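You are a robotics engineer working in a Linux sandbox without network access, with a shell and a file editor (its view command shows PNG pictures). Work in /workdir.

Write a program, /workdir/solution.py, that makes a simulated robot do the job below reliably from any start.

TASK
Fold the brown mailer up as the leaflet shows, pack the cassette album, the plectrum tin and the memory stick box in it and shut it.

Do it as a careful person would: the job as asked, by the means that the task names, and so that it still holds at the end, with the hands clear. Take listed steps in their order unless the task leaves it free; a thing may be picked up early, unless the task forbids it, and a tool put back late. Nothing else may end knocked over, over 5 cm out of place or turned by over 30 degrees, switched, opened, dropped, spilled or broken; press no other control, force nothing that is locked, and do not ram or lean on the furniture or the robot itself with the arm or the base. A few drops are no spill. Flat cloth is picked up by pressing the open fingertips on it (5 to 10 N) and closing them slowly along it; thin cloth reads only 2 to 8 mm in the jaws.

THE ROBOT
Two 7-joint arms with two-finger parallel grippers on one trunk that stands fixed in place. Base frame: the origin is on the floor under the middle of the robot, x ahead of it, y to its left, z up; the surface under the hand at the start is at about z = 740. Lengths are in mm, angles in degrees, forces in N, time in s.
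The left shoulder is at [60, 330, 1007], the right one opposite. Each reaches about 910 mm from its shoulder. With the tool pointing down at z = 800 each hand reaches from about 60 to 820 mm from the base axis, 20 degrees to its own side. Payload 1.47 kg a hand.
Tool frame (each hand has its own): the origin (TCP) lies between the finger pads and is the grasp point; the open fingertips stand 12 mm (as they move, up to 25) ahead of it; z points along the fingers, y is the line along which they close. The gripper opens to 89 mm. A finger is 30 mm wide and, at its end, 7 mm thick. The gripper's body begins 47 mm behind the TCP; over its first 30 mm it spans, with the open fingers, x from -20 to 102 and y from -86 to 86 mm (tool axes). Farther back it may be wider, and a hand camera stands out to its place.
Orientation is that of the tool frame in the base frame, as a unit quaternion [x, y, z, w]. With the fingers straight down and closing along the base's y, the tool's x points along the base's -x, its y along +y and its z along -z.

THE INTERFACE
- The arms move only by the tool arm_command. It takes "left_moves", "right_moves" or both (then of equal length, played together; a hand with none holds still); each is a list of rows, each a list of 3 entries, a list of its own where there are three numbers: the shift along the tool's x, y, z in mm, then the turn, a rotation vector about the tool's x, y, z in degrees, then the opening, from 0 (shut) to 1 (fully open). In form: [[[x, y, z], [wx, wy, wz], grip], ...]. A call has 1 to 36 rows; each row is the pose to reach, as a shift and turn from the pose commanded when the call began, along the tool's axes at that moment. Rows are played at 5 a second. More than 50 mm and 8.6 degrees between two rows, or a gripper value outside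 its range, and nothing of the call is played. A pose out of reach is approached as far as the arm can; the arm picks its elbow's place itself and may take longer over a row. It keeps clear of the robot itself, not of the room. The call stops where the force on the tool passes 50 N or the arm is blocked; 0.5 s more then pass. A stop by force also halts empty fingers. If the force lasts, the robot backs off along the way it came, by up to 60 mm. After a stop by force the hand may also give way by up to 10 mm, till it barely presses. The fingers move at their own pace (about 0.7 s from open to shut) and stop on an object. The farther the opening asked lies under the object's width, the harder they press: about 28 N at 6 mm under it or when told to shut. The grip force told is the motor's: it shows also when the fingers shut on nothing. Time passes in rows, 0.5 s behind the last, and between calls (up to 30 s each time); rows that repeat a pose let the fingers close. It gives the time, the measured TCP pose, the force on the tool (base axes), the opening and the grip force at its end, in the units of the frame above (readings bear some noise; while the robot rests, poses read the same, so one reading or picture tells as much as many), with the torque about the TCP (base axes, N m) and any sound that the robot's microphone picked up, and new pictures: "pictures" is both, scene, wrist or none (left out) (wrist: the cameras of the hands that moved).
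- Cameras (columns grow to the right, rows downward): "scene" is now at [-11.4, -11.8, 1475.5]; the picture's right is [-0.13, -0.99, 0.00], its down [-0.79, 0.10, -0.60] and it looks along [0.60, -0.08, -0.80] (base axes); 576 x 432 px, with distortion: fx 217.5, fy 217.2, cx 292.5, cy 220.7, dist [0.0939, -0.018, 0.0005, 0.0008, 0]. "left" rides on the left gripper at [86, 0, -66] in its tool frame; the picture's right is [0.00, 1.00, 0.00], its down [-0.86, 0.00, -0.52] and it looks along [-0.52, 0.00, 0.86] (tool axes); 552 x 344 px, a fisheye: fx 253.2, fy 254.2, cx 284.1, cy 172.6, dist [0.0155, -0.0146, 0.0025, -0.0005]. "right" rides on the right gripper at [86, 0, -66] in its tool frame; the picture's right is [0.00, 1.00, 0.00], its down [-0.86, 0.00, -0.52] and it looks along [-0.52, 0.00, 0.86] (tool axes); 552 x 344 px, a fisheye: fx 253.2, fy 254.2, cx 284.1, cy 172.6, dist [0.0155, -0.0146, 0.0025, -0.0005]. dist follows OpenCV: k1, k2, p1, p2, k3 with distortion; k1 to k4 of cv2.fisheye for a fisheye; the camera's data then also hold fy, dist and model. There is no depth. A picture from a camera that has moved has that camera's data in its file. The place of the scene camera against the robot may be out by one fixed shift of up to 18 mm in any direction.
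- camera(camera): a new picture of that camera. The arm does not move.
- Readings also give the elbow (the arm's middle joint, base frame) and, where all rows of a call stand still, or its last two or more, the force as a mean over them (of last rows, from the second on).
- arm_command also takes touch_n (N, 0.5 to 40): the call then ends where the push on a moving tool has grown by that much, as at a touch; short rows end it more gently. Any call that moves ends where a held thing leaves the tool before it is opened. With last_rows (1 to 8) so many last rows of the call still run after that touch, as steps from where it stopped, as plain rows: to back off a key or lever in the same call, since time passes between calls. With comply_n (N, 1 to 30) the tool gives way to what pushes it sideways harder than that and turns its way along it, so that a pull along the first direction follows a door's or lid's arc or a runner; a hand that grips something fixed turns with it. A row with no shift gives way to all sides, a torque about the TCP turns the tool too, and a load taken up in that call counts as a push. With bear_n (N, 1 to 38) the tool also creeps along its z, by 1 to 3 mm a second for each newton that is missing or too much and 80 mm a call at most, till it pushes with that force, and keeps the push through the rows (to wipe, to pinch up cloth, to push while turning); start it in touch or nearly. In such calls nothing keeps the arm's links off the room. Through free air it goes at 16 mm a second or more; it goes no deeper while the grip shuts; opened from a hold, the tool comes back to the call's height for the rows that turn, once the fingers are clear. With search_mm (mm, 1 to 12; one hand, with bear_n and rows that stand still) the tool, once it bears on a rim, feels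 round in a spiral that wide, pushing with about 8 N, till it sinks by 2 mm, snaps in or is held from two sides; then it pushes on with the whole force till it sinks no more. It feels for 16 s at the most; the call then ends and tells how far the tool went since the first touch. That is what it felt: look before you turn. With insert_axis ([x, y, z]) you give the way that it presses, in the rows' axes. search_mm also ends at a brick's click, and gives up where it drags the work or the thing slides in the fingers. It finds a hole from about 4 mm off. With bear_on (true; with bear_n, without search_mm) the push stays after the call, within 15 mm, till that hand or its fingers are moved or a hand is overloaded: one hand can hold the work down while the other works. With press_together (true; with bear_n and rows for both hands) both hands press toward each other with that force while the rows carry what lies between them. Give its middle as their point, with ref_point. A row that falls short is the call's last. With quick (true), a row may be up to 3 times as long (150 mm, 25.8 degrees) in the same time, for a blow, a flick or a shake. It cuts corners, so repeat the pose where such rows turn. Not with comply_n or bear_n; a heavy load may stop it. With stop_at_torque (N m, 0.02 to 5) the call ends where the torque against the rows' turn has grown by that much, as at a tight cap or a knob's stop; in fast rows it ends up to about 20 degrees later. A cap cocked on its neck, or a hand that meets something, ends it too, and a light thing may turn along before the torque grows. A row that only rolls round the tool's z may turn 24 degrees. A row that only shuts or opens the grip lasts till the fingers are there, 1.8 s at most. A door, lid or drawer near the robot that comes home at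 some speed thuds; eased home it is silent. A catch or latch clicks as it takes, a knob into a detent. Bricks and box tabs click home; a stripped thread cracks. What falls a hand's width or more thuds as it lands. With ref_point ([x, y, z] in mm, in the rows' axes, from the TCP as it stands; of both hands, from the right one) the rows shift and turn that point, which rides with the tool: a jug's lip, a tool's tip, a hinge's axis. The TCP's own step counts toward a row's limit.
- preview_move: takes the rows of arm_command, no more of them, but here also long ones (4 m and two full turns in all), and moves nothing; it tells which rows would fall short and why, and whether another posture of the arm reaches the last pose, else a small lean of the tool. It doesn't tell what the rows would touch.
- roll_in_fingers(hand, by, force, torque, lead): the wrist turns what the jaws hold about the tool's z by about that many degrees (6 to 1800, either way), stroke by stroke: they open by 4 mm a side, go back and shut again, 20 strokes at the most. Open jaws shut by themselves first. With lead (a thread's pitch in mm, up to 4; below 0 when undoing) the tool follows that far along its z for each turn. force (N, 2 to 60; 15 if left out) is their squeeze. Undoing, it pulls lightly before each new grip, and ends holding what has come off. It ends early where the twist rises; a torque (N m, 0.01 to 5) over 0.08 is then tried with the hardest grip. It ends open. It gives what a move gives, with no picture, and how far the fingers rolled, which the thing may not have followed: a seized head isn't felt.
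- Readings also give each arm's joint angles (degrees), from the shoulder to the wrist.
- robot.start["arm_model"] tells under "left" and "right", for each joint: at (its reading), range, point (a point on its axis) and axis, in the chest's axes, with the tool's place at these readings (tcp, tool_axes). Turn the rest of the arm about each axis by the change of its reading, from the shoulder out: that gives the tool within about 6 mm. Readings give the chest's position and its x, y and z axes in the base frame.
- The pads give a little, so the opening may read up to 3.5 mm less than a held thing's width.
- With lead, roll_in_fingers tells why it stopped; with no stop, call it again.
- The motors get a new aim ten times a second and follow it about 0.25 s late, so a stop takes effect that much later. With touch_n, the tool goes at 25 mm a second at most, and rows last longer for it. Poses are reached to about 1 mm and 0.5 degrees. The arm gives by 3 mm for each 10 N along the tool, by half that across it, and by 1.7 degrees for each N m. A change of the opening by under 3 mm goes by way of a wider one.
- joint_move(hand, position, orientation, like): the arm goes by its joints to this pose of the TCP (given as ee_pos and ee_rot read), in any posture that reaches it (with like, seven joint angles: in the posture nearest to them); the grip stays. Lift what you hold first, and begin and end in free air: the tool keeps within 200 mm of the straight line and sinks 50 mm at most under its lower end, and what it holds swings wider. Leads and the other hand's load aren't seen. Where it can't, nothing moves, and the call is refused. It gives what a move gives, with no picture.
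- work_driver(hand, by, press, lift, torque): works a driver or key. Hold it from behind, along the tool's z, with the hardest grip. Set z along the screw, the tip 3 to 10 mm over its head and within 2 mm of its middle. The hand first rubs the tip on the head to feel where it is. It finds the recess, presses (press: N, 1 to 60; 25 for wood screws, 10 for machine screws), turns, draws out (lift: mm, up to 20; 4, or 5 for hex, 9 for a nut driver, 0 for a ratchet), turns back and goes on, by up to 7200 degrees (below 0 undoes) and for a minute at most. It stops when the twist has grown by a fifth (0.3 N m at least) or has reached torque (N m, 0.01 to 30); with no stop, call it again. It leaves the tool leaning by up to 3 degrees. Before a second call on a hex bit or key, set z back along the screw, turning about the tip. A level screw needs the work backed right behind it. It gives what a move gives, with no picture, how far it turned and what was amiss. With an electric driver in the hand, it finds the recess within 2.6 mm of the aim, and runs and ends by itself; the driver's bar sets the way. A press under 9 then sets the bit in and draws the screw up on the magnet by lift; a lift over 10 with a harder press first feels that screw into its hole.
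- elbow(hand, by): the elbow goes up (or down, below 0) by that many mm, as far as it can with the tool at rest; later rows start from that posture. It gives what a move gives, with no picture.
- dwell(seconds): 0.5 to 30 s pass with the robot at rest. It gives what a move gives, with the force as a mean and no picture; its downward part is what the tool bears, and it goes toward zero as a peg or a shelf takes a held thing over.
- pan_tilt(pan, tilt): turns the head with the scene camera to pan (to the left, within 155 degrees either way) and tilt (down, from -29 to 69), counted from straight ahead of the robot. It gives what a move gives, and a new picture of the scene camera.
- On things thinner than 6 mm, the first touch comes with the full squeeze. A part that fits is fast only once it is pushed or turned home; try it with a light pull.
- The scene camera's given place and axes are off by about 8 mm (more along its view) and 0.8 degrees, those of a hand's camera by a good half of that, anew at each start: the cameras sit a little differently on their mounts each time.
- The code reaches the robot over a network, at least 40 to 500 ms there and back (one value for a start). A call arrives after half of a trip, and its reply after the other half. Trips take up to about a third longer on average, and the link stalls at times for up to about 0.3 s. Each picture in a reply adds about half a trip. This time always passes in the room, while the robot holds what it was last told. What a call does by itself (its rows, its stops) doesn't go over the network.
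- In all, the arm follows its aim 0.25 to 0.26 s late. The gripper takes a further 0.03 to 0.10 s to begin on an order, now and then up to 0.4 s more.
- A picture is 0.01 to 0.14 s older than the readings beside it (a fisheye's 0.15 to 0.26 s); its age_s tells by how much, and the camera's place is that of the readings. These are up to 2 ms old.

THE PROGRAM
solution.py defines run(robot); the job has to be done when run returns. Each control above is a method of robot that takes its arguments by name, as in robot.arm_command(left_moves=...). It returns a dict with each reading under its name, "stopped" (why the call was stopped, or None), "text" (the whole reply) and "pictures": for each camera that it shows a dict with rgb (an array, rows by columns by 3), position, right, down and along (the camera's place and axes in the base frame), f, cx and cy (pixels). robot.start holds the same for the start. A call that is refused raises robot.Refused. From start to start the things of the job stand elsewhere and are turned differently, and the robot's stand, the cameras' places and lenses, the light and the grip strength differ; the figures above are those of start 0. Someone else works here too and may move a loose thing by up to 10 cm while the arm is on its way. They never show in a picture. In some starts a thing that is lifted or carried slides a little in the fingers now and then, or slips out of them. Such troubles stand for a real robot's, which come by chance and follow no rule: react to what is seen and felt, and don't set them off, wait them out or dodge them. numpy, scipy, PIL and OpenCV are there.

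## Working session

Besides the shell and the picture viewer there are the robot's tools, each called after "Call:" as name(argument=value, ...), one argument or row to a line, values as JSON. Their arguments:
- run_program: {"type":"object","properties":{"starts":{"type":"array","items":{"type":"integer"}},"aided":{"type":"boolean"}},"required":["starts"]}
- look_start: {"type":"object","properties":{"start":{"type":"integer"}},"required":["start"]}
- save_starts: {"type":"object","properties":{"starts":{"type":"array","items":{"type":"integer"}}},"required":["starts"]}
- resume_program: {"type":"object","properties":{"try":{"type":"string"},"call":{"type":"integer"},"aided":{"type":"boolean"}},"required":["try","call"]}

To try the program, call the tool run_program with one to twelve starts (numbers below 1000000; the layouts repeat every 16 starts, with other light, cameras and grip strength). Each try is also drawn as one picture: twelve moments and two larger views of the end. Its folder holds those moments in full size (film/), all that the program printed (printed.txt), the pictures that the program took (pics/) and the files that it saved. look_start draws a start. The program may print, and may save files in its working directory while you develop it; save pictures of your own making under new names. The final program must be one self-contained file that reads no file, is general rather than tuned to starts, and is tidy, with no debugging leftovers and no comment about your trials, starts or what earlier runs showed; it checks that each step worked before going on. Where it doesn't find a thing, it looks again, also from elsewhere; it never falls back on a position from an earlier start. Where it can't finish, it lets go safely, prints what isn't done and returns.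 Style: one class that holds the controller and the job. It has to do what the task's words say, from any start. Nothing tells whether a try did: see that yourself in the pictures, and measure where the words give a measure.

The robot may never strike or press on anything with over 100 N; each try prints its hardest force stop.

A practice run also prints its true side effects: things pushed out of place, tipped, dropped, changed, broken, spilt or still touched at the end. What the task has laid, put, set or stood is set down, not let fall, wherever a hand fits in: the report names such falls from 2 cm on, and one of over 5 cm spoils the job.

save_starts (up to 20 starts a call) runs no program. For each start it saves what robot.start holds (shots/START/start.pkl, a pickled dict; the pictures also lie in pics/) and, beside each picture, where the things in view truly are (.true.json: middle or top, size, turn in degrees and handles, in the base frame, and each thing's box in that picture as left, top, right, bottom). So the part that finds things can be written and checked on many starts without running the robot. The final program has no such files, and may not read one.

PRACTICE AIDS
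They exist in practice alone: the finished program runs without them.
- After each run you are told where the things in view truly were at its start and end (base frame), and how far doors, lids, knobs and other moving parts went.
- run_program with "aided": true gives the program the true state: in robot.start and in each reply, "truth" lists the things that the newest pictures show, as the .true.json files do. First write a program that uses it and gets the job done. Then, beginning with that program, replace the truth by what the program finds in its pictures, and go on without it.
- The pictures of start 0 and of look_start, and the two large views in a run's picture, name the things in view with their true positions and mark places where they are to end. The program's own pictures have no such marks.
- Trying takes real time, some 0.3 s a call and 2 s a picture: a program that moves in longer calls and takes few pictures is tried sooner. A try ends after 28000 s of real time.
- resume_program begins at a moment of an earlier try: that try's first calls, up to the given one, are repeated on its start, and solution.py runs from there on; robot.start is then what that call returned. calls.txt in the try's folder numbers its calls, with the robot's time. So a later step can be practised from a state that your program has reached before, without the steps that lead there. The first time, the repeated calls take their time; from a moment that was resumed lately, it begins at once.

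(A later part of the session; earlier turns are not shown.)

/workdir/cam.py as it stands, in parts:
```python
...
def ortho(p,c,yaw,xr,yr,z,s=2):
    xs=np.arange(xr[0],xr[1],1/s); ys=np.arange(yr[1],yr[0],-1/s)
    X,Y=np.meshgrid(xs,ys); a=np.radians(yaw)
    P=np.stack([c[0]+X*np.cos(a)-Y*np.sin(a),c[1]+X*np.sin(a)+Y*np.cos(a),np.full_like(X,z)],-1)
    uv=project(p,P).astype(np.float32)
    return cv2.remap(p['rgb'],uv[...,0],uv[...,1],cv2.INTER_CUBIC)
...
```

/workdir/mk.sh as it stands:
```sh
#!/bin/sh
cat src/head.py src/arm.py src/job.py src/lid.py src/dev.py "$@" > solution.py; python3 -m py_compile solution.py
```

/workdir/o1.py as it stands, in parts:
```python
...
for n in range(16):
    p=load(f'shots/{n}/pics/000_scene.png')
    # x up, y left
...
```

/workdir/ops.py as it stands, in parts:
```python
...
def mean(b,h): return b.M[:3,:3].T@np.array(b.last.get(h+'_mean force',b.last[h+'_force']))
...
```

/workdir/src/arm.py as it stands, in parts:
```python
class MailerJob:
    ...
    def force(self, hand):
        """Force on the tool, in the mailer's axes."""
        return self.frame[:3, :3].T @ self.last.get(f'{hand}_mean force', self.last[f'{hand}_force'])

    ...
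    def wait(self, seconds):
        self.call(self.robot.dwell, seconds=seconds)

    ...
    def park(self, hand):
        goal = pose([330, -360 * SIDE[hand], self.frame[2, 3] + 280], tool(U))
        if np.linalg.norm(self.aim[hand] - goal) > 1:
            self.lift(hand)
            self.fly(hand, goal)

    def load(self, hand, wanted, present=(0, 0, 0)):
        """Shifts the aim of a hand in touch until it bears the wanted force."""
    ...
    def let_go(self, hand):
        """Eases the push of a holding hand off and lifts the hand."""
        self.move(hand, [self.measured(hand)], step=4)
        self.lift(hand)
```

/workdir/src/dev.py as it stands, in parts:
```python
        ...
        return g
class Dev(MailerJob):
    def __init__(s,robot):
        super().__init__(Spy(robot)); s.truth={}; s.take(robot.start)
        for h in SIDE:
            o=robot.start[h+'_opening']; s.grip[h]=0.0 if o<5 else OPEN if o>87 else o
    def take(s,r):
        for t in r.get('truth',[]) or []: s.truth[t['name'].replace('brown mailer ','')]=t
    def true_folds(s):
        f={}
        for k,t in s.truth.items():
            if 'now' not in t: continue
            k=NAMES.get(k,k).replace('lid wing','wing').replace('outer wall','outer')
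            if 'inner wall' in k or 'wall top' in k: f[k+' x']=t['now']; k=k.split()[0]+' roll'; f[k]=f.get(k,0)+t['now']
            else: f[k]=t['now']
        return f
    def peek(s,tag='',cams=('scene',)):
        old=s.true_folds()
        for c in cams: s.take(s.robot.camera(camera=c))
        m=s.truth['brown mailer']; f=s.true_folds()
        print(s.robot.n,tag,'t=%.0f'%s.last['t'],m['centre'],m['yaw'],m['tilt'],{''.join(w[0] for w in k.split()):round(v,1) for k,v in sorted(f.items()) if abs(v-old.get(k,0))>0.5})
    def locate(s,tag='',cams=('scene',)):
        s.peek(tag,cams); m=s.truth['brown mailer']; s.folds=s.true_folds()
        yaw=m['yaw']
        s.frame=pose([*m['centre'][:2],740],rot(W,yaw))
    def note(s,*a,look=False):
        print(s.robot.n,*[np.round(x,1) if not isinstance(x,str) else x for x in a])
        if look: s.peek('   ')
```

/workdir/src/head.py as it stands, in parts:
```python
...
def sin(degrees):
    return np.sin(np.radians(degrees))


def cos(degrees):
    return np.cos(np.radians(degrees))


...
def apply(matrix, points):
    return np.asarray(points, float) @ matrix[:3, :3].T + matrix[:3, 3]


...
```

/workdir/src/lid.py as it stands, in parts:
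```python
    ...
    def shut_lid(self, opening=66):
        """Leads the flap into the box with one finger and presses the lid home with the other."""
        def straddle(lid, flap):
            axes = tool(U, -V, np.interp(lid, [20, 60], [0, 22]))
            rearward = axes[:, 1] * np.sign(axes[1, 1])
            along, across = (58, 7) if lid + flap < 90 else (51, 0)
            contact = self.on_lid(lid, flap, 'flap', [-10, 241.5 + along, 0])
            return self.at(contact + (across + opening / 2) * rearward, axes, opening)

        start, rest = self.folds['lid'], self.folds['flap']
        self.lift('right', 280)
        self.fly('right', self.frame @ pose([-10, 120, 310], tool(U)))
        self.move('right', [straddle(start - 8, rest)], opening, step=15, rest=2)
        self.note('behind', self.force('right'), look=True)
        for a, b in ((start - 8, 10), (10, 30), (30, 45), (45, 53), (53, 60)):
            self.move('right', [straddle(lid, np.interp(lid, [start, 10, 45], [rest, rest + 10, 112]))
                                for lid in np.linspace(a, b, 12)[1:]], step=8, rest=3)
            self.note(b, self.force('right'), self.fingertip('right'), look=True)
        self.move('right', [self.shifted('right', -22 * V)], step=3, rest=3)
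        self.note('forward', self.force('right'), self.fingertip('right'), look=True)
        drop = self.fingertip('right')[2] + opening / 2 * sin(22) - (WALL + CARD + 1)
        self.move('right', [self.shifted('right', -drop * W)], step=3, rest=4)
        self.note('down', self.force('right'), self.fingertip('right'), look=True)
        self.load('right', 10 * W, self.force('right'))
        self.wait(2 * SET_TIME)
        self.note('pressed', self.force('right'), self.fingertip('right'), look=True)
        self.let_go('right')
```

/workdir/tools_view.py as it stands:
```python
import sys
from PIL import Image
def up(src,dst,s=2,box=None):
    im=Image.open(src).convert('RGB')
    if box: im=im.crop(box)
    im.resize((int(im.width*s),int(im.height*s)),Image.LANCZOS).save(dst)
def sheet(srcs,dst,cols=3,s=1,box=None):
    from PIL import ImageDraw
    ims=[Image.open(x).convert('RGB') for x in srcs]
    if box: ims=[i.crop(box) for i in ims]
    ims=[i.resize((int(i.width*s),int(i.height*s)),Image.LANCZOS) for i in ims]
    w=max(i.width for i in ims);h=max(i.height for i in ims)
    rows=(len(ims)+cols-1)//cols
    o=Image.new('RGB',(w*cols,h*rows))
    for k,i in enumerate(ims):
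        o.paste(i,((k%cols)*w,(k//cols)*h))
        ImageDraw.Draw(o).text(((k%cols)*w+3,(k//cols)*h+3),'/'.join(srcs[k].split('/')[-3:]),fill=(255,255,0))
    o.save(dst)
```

View /workdir/v/a.png

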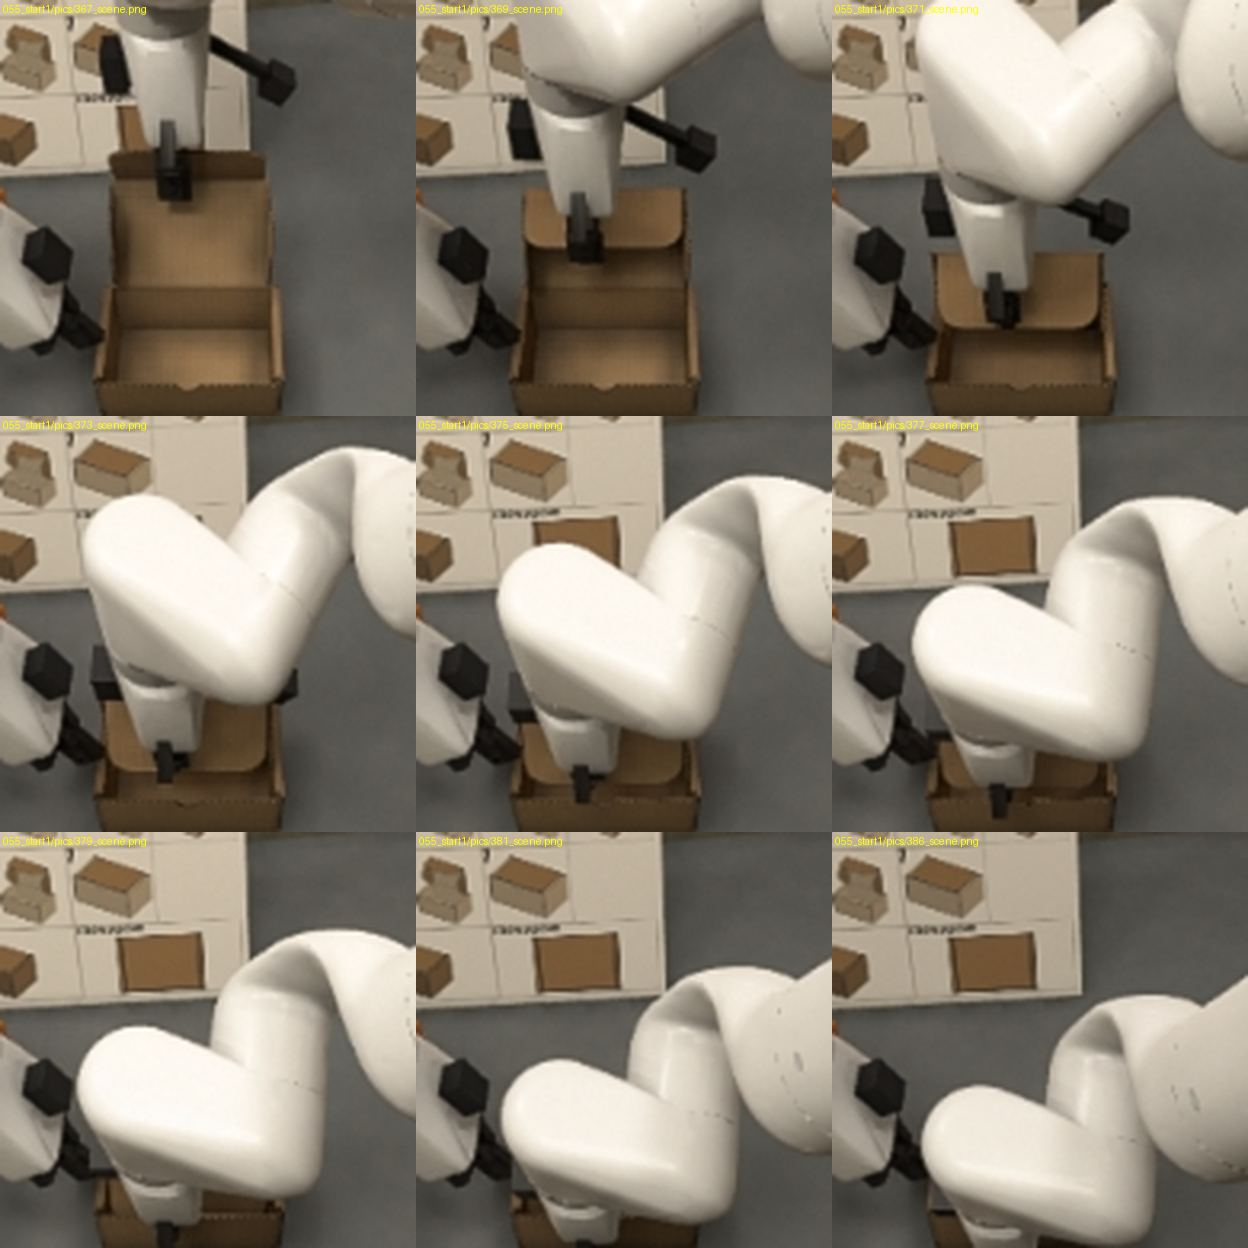

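View /workdir/v/b.png

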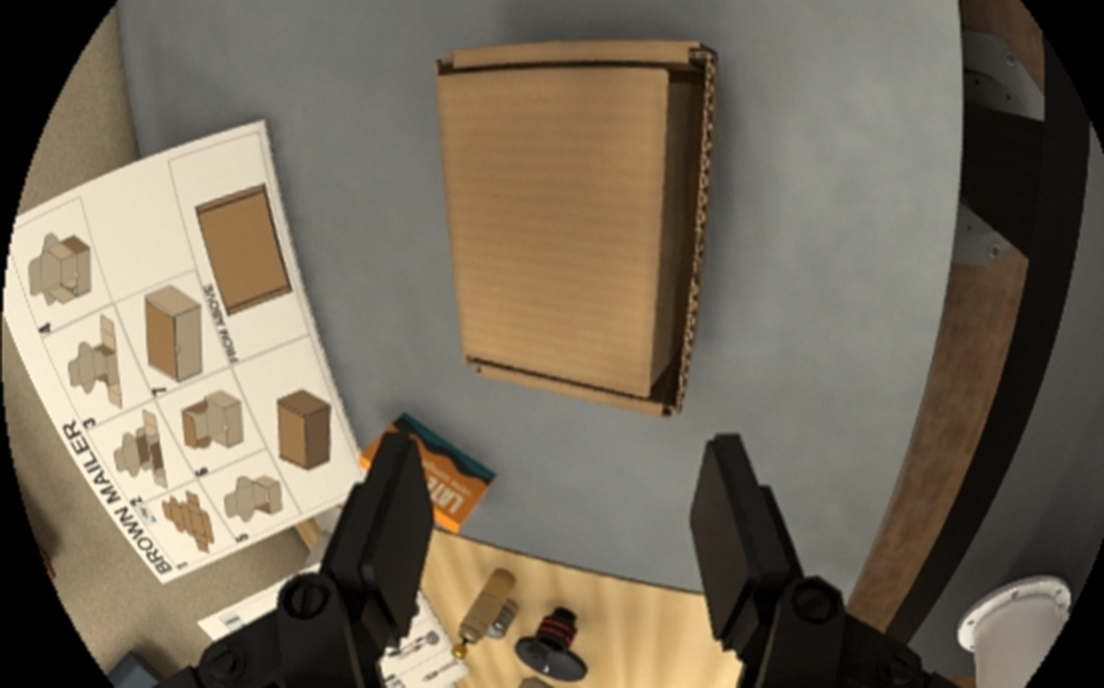

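```bash
cd /workdir && python3 -c "
import json,glob,numpy as np
seen={}
for f in sorted(glob.glob('shots/*/pics/*.true.json')):
    d=json.load(open(f))['things']
    m=[t for t in d if t['name']=='brown mailer']
    if not m: continue
    m=m[0]; a=np.radians(m['yaw']); R=np.array([[np.cos(a),np.sin(a)],[-np.sin(a),np.cos(a)]])
    for t in d:
        if 'mailer' in t['name'] and 'centre' in t:
            seen.setdefault(t['name'],[]).append((R@(np.array(t['centre'][:2])-m['centre'][:2]),t))
for k,v in seen.items():
    print(k,len(v),np.round(np.mean([x[0] for x in v],0),1),{a:b for a,b in v[0][1].items() if a not in('name','centre','box')})
"
```

```text
brown mailer 48 [0. 0.] {'size': [176.0, 113.0, 3.0], 'yaw': -57.0, 'tilt': 0, 'foot_top_z': [740.0, 743.0]}
brown mailer front wall 27 [  0.3 -93.9] {'moves': 'turns', 'axis': [-0.54, 0.84, 0.0], 'pivot': [409.0, -122.0, 741.0], 'now': -0.0, 'shut_open': [90.0, 0.0]}
brown mailer left back ear 39 [-110.4   92.4] {'handles': [[461.0, 66.0, 741.0]], 'moves': 'turns', 'axis': [0.84, 0.54, 0.0], 'pivot': [490.0, 32.0, 741.0], 'now': 0.0, 'shut_open': [90.0, 0.0]}
brown mailer right front ear 27 [110.4 -92.6] {'handles': [[452.0, -248.0, 741.0]], 'moves': 'turns', 'axis': [-0.84, -0.54, 0.0], 'pivot': [423.0, -214.0, 741.0], 'now': -0.0, 'shut_open': [90.0, 0.0]}
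brown mailer left wall top 45 [-166.8   -0.3] {'moves': 'turns', 'axis': [0.84, 0.54, 0.0], 'pivot': [368.0, 46.0, 741.0], 'now': 0.0, 'shut_open': [90.0, 0.0]}
brown mailer left lid wing 12 [-104.8  185.9] {'handles': [[549.0, 128.0, 741.0]], 'moves': 'turns', 'axis': [0.84, 0.54, 0.0], 'pivot': [570.0, 74.0, 741.0], 'now': 0.0, 'shut_open': [90.0, 0.0]}
brown mailer left outer wall 45 [-125.9   -0.3] {'moves': 'turns', 'axis': [0.84, 0.54, 0.0], 'pivot': [409.0, -17.0, 741.0], 'now': -0.0, 'shut_open': [90.0, 0.0]}
brown mailer left inner wall 42 [-207.    -0.4] {'handles': [[329.0, 108.0, 741.0]], 'moves': 'turns', 'axis': [0.84, 0.54, 0.0], 'pivot': [365.0, 52.0, 741.0], 'now': 0.0, 'shut_open': [90.0, 0.0]}
brown mailer left front ear 36 [-110.   -92.8] {'handles': [[312.0, -30.0, 741.0]], 'moves': 'turns', 'axis': [0.84, 0.54, 0.0], 'pivot': [331.0, -71.0, 741.0], 'now': -0.0, 'shut_open': [90.0, 0.0]}
brown mailer back wall 18 [ 0.2 94.3] {'moves': 'turns', 'axis': [0.54, -0.84, 0.0], 'pivot': [504.0, -61.0, 741.0], 'now': -0.0, 'shut_open': [90.0, 0.0]}
brown mailer lid 9 [  0.3 186.8] {'moves': 'turns', 'axis': [0.54, -0.84, 0.0], 'pivot': [567.0, -20.0, 741.0], 'now': -0.0, 'shut_open': [90.0, 0.0]}
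brown mailer right inner wall 30 [2.07e+02 2.00e-01] {'handles': [[404.0, -263.0, 741.0]], 'moves': 'turns', 'axis': [-0.99, 0.15, 0.0], 'pivot': [414.0, -198.0, 741.0], 'now': 0.0, 'shut_open': [90.0, 0.0]}
brown mailer right wall top 30 [166.9   0.3] {'moves': 'turns', 'axis': [-0.99, 0.15, 0.0], 'pivot': [415.0, -191.0, 741.0], 'now': 0.0, 'shut_open': [90.0, 0.0]}
brown mailer right outer wall 30 [126.1   0.2] {'moves': 'turns', 'axis': [-0.99, 0.15, 0.0], 'pivot': [426.0, -117.0, 741.0], 'now': -0.0, 'shut_open': [90.0, 0.0]}
brown mailer right back ear 24 [110.   93.1] {'handles': [[508.0, -171.0, 741.0]], 'moves': 'turns', 'axis': [-0.99, 0.15, 0.0], 'pivot': [521.0, -128.0, 741.0], 'now': 0.0, 'shut_open': [90.0, 0.0]}
brown mailer right lid wing 15 [104.9 186.4] {'handles': [[613.0, -193.0, 741.0]], 'moves': 'turns', 'axis': [-0.99, 0.15, 0.0], 'pivot': [611.0, -134.0, 741.0], 'now': 0.0, 'shut_open': [90.0, 0.0]}
brown mailer tuck flap 3 [  0.8 275.8] {'handles': [[637.0, -74.0, 741.0]], 'moves': 'turns', 'axis': [-0.31, -0.95, 0.0], 'pivot': [579.0, -55.0, 741.0], 'now': -0.0, 'shut_open': [90.0, 0.0]}
```

```bash
cd /workdir && python3 -c "
import json,numpy as np
d=json.load(open('runs/055_start1/pics/395_right.json')); print(d)
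"; ls runs/055_start1/film; python3 -c "
from tools_view import *
d='runs/055_start1/pics/'
sheet([d+f'{n}_scene.png' for n in (377,379,381,386,391,394)],'v/a.png',3,3.2,(220,160,350,290))"
```

```text
{'position': [359.1, -93.6, 1025.7], 'right': [-0.9183, 0.1293, -0.3741], 'down': [-0.0729, 0.8737, 0.481], 'along': [0.389, 0.469, -0.7929], 'f': 253.2, 'cx': 284.1, 'cy': 172.6, 'fy': 254.2, 'dist': [0.0155, -0.0146, 0.0025, -0.0005], 'model': 'fisheye', 'age_s': 0.171}
00_590s.png
01_591s.png
02_608s.png
03_626s.png
04_658s.png
05_665s.png
06_673s.png
07_686s.png
08_698s.png
09_705s.png
10_731s.png
11_746s.png
```

View /workdir/v/a.png

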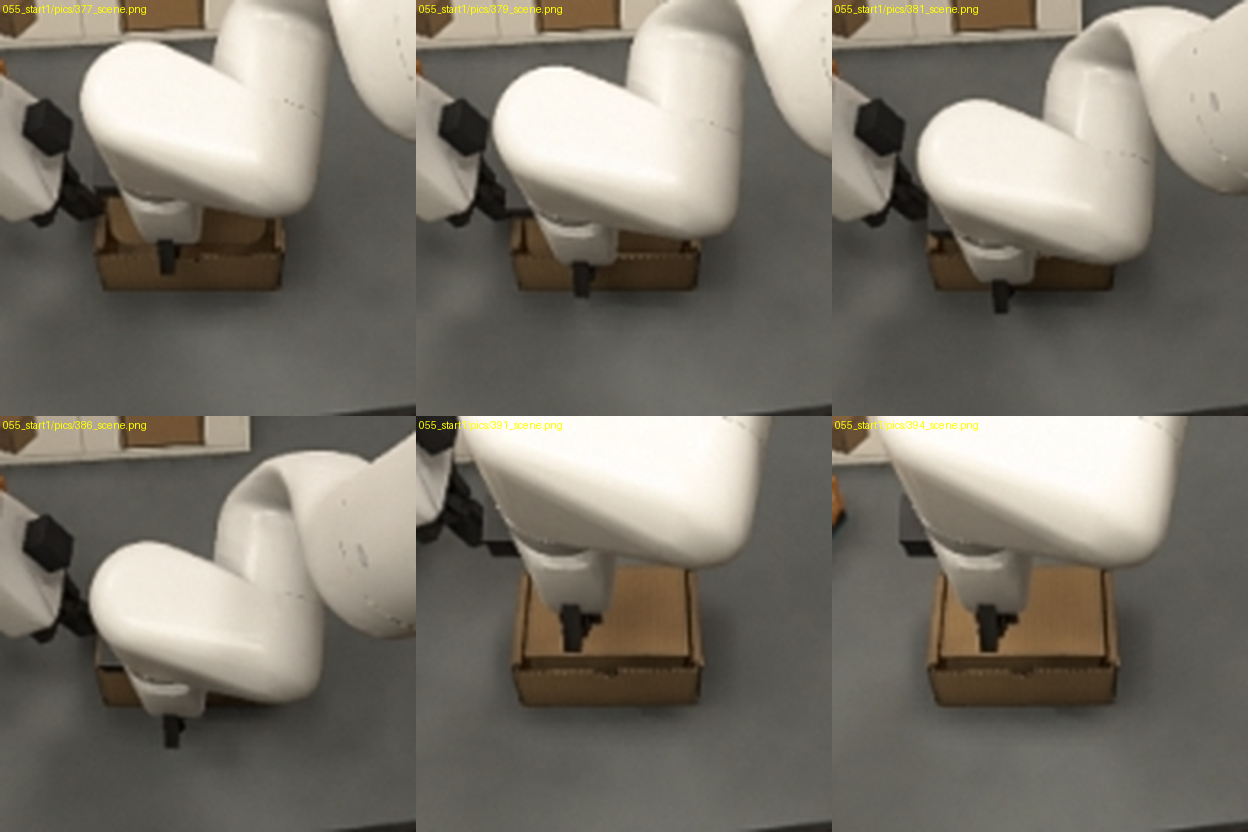

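```bash
cd /workdir && python3 - <<'EOF'
s=open('src/lid.py').read()
s=s.replace("start, rest = self.folds['lid'], self.folds['flap']","start, rest = -34, 59")
open('src/lid.py','w').write(s)
s=open('src/dev.py').read()
s=s.replace("""    def take(s,r):
""","""    def take(s,r):
        s.fresh={t['name'].replace('brown mailer ',''):t for t in r.get('truth',[]) or []}
""")
s=s.replace("""        if look: s.peek('   ')""","""        if look: s.peek('   ',s.cams)""")
s=s.replace("class Dev(MailerJob):\n","class Dev(MailerJob):\n    cams=('scene',); piv=()\n")
s=s.replace("""        for c in cams: s.take(s.robot.camera(camera=c))
""","""        P={}
        for c in cams:
            s.take(s.robot.camera(camera=c))
            P.update({k:apply(np.linalg.inv(s.frame),s.fresh[k]['pivot'])[1:].round() for k in s.piv if k in s.fresh})
        if P: print('      ',P)
""")
open('src/dev.py','w').write(s)
EOF
cat > x2.py <<'EOF'
def run(robot):
    j=Dev(robot); j.locate(); j.cams=('scene','left'); j.piv=('lid','tuck flap')
    j.grip={'left':0.0,'right':40.0}
    j.load('left',28*W-5*U,j.force('left'))
    j.shut_lid(); j.let_go('left')
    j.locate('shut'); j.wait(10); j.park('left'); j.locate('later',('scene','right')); print(j.folds)
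EOF
./mk.sh x2.py; sed -n 305,312p runs/055_start1/calls.txt
```

```text
305 669.4 s arm_command
306 669.6 s camera
307 671.4 s arm_command
308 672.6 s arm_command
309 672.8 s camera
310 673.1 s camera
311 674.3 s arm_command
312 677.9 s joint_move
```

Call:
resume_program(
  try="055_start1",
  call=310,
  aided=true,
)

```text
start 1: the program ran to its end; ended at 751 s after 44 calls; force stops 0; side effects: none; picture: runs/056_start1/film.png
truly, at the start (base frame, mm): brown mailer middle [440.0, -29.0, 741.0], turned -99.0 degrees; cassette album middle [639.0, 195.0, 774.0], turned -32.0 degrees; brown mailer inside top [444.0, -30.0, 743.0], turned -99.0 degrees; plectrum tin middle [521.0, -358.0, 748.0], turned 122.0 degrees; memory stick box middle [392.0, -361.0, 748.0], turned 141.0 degrees; brown mailer right inner wall middle [408.0, -234.0, 741.0], turned to 0.0 degrees (shut 90.0, open 0.0); brown mailer right wall top middle [414.0, -194.0, 741.0], turned to 0.0 degrees (shut 90.0, open 0.0); brown mailer right outer wall middle [421.0, -154.0, 741.0], turned to -0.0 degrees (shut 90.0, open 0.0); brown mailer right back ear middle [515.0, -153.0, 741.0], turned to 0.0 degrees (shut 90.0, open 0.0); brown mailer left front ear middle [365.0, 94.0, 741.0], turned to -0.0 degrees (shut 90.0, open 0.0); brown mailer right front ear middle [332.0, -124.0, 741.0], turned to -0.0 degrees (shut 90.0, open 0.0); brown mailer left outer wall middle [459.0, 95.0, 741.0], turned to -0.0 degrees (shut 90.0, open 0.0); brown mailer front wall middle [347.0, -15.0, 741.0], turned to -0.0 degrees (shut 90.0, open 0.0); brown mailer left wall top middle [466.0, 135.0, 741.0], turned to 0.0 degrees (shut 90.0, open 0.0); green-dot piano key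 middle [370.0, -441.0, 748.0], turned -88.0 degrees; brown mailer right lid wing middle [608.0, -162.0, 741.0], turned to 0.0 degrees (shut 90.0, open 0.0)
truly, at the end (base frame, mm): brown mailer middle [446.0, -31.0, 741.0], turned -96.0 degrees; cassette album middle [639.0, 195.0, 774.0], turned -32.0 degrees; plectrum tin middle [521.0, -358.0, 748.0], turned 122.0 degrees; memory stick box middle [392.0, -361.0, 748.0], turned 141.0 degrees; brown mailer lid middle [446.0, -31.0, 814.0], turned to 91.4 degrees (shut 90.0, open 0.0); brown mailer left wall top middle [455.0, 54.0, 817.0], turned to 87.4 degrees (shut 90.0, open 0.0); brown mailer right wall top middle [436.0, -115.0, 817.0], turned to 83.8 degrees (shut 90.0, open 0.0); brown mailer front wall middle [387.0, -24.0, 779.0], turned to 85.5 degrees (shut 90.0, open 0.0); brown mailer tuck flap middle [392.0, -25.0, 778.0], turned to 88.2 degrees (shut 90.0, open 0.0); brown mailer left front ear middle [421.0, 58.0, 779.0], turned to 89.5 degrees (shut 90.0, open 0.0); brown mailer left inner wall middle [455.0, 50.0, 780.0], turned to 92.0 degrees (shut 90.0, open 0.0); brown mailer right lid wing middle [439.0, -108.0, 786.0], turned to 89.3 degrees (shut 90.0, open 0.0); brown mailer left outer wall middle [456.0, 57.0, 779.0], turned to 89.6 degrees (shut 90.0, open 0.0); brown mailer right front ear middle [402.0, -112.0, 779.0], turned to 89.5 degrees (shut 90.0, open 0.0); brown mailer back wall middle [501.0, -37.0, 779.0], turned to 91.0 degrees (shut 90.0, open 0.0); brown mailer right inner wall middle [436.0, -112.0, 780.0], turned to 95.6 degrees (shut 90.0, open 0.0)
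truly, parts that move: brown mailer right inner wall turns from 90 (shut) to 0 (open) degrees: 0 at the start, 0 to 95.6 on the way, 95.6 at the end; brown mailer right wall top turns from 90 (shut) to 0 (open) degrees: 0 at the start, 0 to 84.2 on the way, 83.8 at the end; brown mailer right outer wall turns from 90 (shut) to 0 (open) degrees: -0 at the start, -0 to 89.7 on the way, 89.7 at the end; brown mailer right back ear turns from 90 (shut) to 0 (open) degrees: 0 at the start, 0 to 89.5 on the way, 89.5 at the end; brown mailer left front ear turns from 90 (shut) to 0 (open) degrees: -0 at the start, -0 to 90.2 on the way, 89.5 at the end; brown mailer right front ear turns from 90 (shut) to 0 (open) degrees: -0 at the start, -0 to 89.5 on the way, 89.5 at the end; brown mailer left outer wall turns from 90 (shut) to 0 (open) degrees: -0 at the start, -0 to 90.3 on the way, 89.6 at the end; brown mailer front wall turns from 90 (shut) to 0 (open) degrees: -0 at the start, -0 to 85.7 on the way, 85.5 at the end
1  t=673 [451.0, -28.0, 741.0] -98.0 0 {}
5 behind [ 0.   0.6 -0. ]
       {'lid': array([56., 76.]), 'tuck flap': array([115., 169.])}
7     t=682 [451.0, -29.0, 741.0] -98.0 0 {'f': 55.4, 'l': -33.2}
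8 10 [ 0.  -0.2  0.7] [-10.2  21.1 198.4]
       {'lid': array([56., 76.]), 'tuck flap': array([ 43., 185.])}
10     t=689 [451.0, -29.0, 741.0] -98.0 0 {'f': 72.3, 'l': 6.4}
11 30 [-0.8 -1.   1.2] [-10.6  -9.1 148.4]
       {'lid': array([56., 76.]), 'tuck flap': array([  6., 174.])}
13     t=693 [451.0, -29.0, 741.0] -98.0 0 {'f': 94.3, 'l': 26.8}
14 45 [ 0.2 -1.7  1.3] [-10.1 -12.5 116. ]
       {'lid': array([56., 76.]), 'tuck flap': array([-18., 158.])}
16     t=697 [451.0, -29.0, 741.0] -98.0 0 {'f': 109.6, 'l': 41.8}
17 53 [ 0.2 -1.7  0.6] [-10.2 -15.4 104.8]
       {'lid': array([56., 76.]), 'tuck flap': array([-27., 148.])}
19     t=701 [451.0, -29.0, 741.0] -98.0 0 {'f': 110.5, 'l': 49.0}
20 60 [-0.1 -1.5  0.8] [-10.1 -16.6  94.6]
       {'lid': array([57., 76.]), 'tuck flap': array([-35., 138.])}
22     t=705 [451.0, -29.0, 741.0] -98.0 0 {'f': 111.8, 'l': 55.6}
23 forward [0.4 2.  1.6] [-10.5 -37.5  94.6]
       {'lid': array([55., 76.]), 'tuck flap': array([-44., 124.])}
25     t=709 [451.0, -30.0, 741.0] -98.0 0 {'f': 103.7, 'l': 63.3}
26 down [-0.   0.9  1.4] [-10.3 -37.9  65.6]
       {'lid': array([55., 76.]), 'tuck flap': array([-54.,  78.])}
28     t=713 [450.0, -30.0, 741.0] -98.0 0 {'f': 91.0, 'l': 88.2}
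32 pressed [0.  0.4 9.8] [ -8.8 -40.   61.1]
       {'lid': array([55., 76.])}
34     t=730 [450.0, -30.0, 741.0] -98.0 0 {'l': 91.4, 'rfe': 89.5}
       {'lid': array([50., 76.]), 'tuck flap': array([-59.,  72.])}
39 shut t=736 [446.0, -31.0, 741.0] -96.0 0 {'f': 88.2, 'lo': 89.6}
       {'lid': array([54., 76.]), 'tuck flap': array([-54.,  72.])}
44 later t=751 [446.0, -31.0, 741.0] -96.0 0 {'riwx': 95.6, 'rr': 179.4}
{'left wall top x': 87.4, 'left roll': 179.4, 'left outer': 89.6, 'left inner wall x': 92.0, 'left front ear': 89.5, 'left back ear': 89.5, 'left wing': 96.1, 'front': 85.5, 'back': 91.0, 'lid': 91.4, 'right wing': 89.3, 'right wall top x': 83.8, 'right roll': 179.39999999999998, 'flap': 88.2, 'right front ear': 89.5, 'right inner wall x': 95.6}
```

```bash
cd /workdir && ls runs | tail -3 && python3 -c "
from tools_view import *
import glob
f=sorted(glob.glob('runs/056_start1/pics/*_left.png')); print(f)
sheet(f[:9],'v/a.png',3,0.8)"
```

```text
054_start1
055_start1
056_start1
['runs/056_start1/pics/373_left.png', 'runs/056_start1/pics/376_left.png', 'runs/056_start1/pics/379_left.png', 'runs/056_start1/pics/382_left.png', 'runs/056_start1/pics/385_left.png', 'runs/056_start1/pics/388_left.png', 'runs/056_start1/pics/391_left.png', 'runs/056_start1/pics/394_left.png', 'runs/056_start1/pics/400_left.png']
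```

View /workdir/v/a.png

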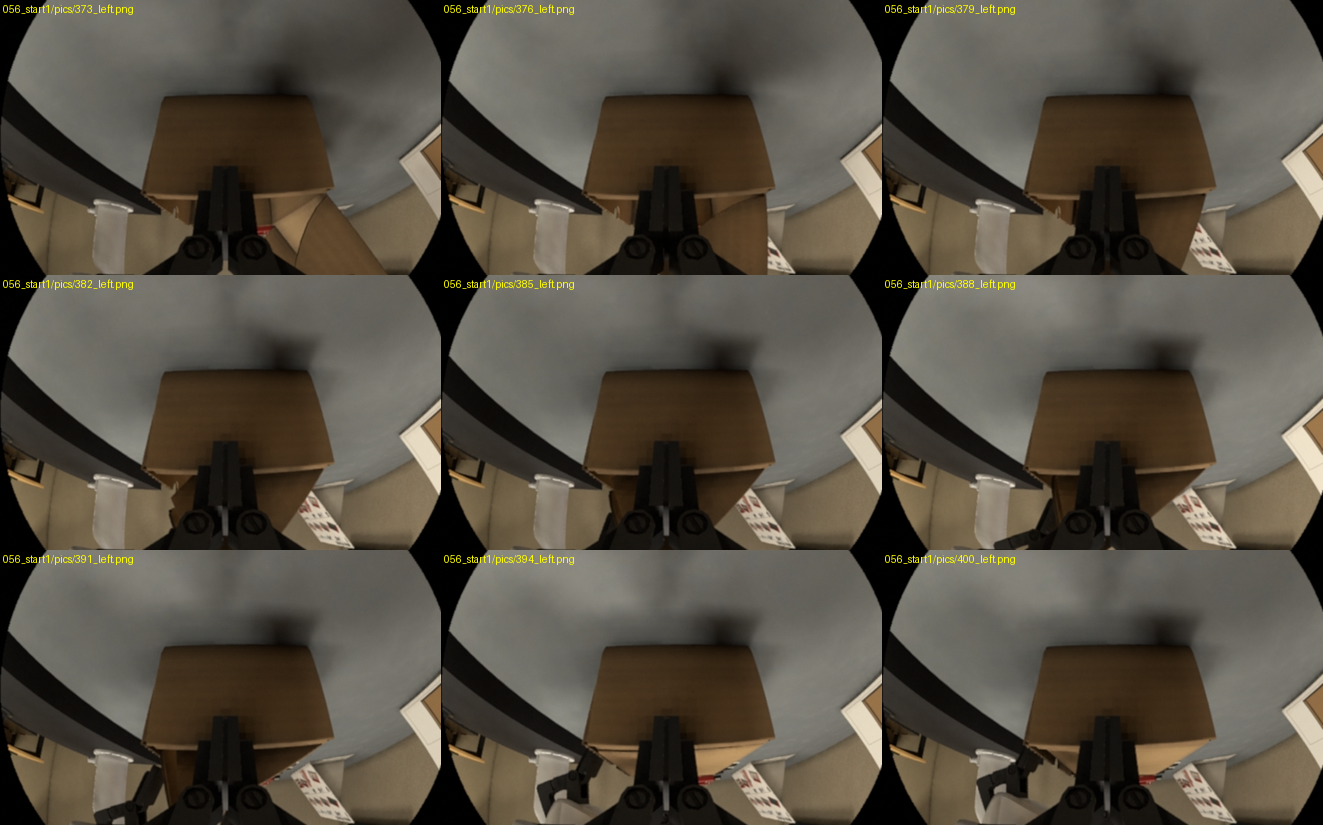

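```bash
cd /workdir && sed -i 's/along, across = (58, 7) if lid + flap < 90 else (51, 0)/along, across = (54, 7) if lid + flap < 90 else (47, 0)/; s/start, rest = -34, 59/start, rest = -34, 56/' src/lid.py && cat > o2.py <<'EOF'
from cam import *
import sys
ims=[]
for n in range(int(sys.argv[1]),int(sys.argv[2])):
    p=load(f'shots/{n}/pics/000_scene.png')
    # picture: up = +x, right = -y
    im=ortho(p,(0,0),-90,(-520,520),(130,1000),740,0.48)
    im=np.ascontiguousarray(im)
    for x in range(200,1000,100): cv2.line(im,(0,int((1000-x)*.48)),(8,int((1000-x)*.48)),(0,255,255),1); cv2.putText(im,str(x),(10,int((1000-x)*.48)+4),0,0.35,(255,255,0))
    for y in range(-400,500,200): cv2.putText(im,str(y),(int((520-y)*.48)-10,im.shape[0]-10),0,0.35,(255,255,0)); cv2.line(im,(int((520-y)*.48),im.shape[0]-6),(int((520-y)*.48),im.shape[0]),(0,255,255),1)
    cv2.putText(im,str(n),(440,25),0,0.8,(255,0,255),2)
    ims.append(im)
while len(ims)%3: ims.append(ims[0]*0)
Image.fromarray(np.vstack([np.hstack(ims[i:i+3]) for i in range(0,len(ims),3)])).save(sys.argv[3])
EOF
python3 o2.py 0 9 v/a.png; python3 o2.py 9 16 v/b.png
```

```text
(no output)
```

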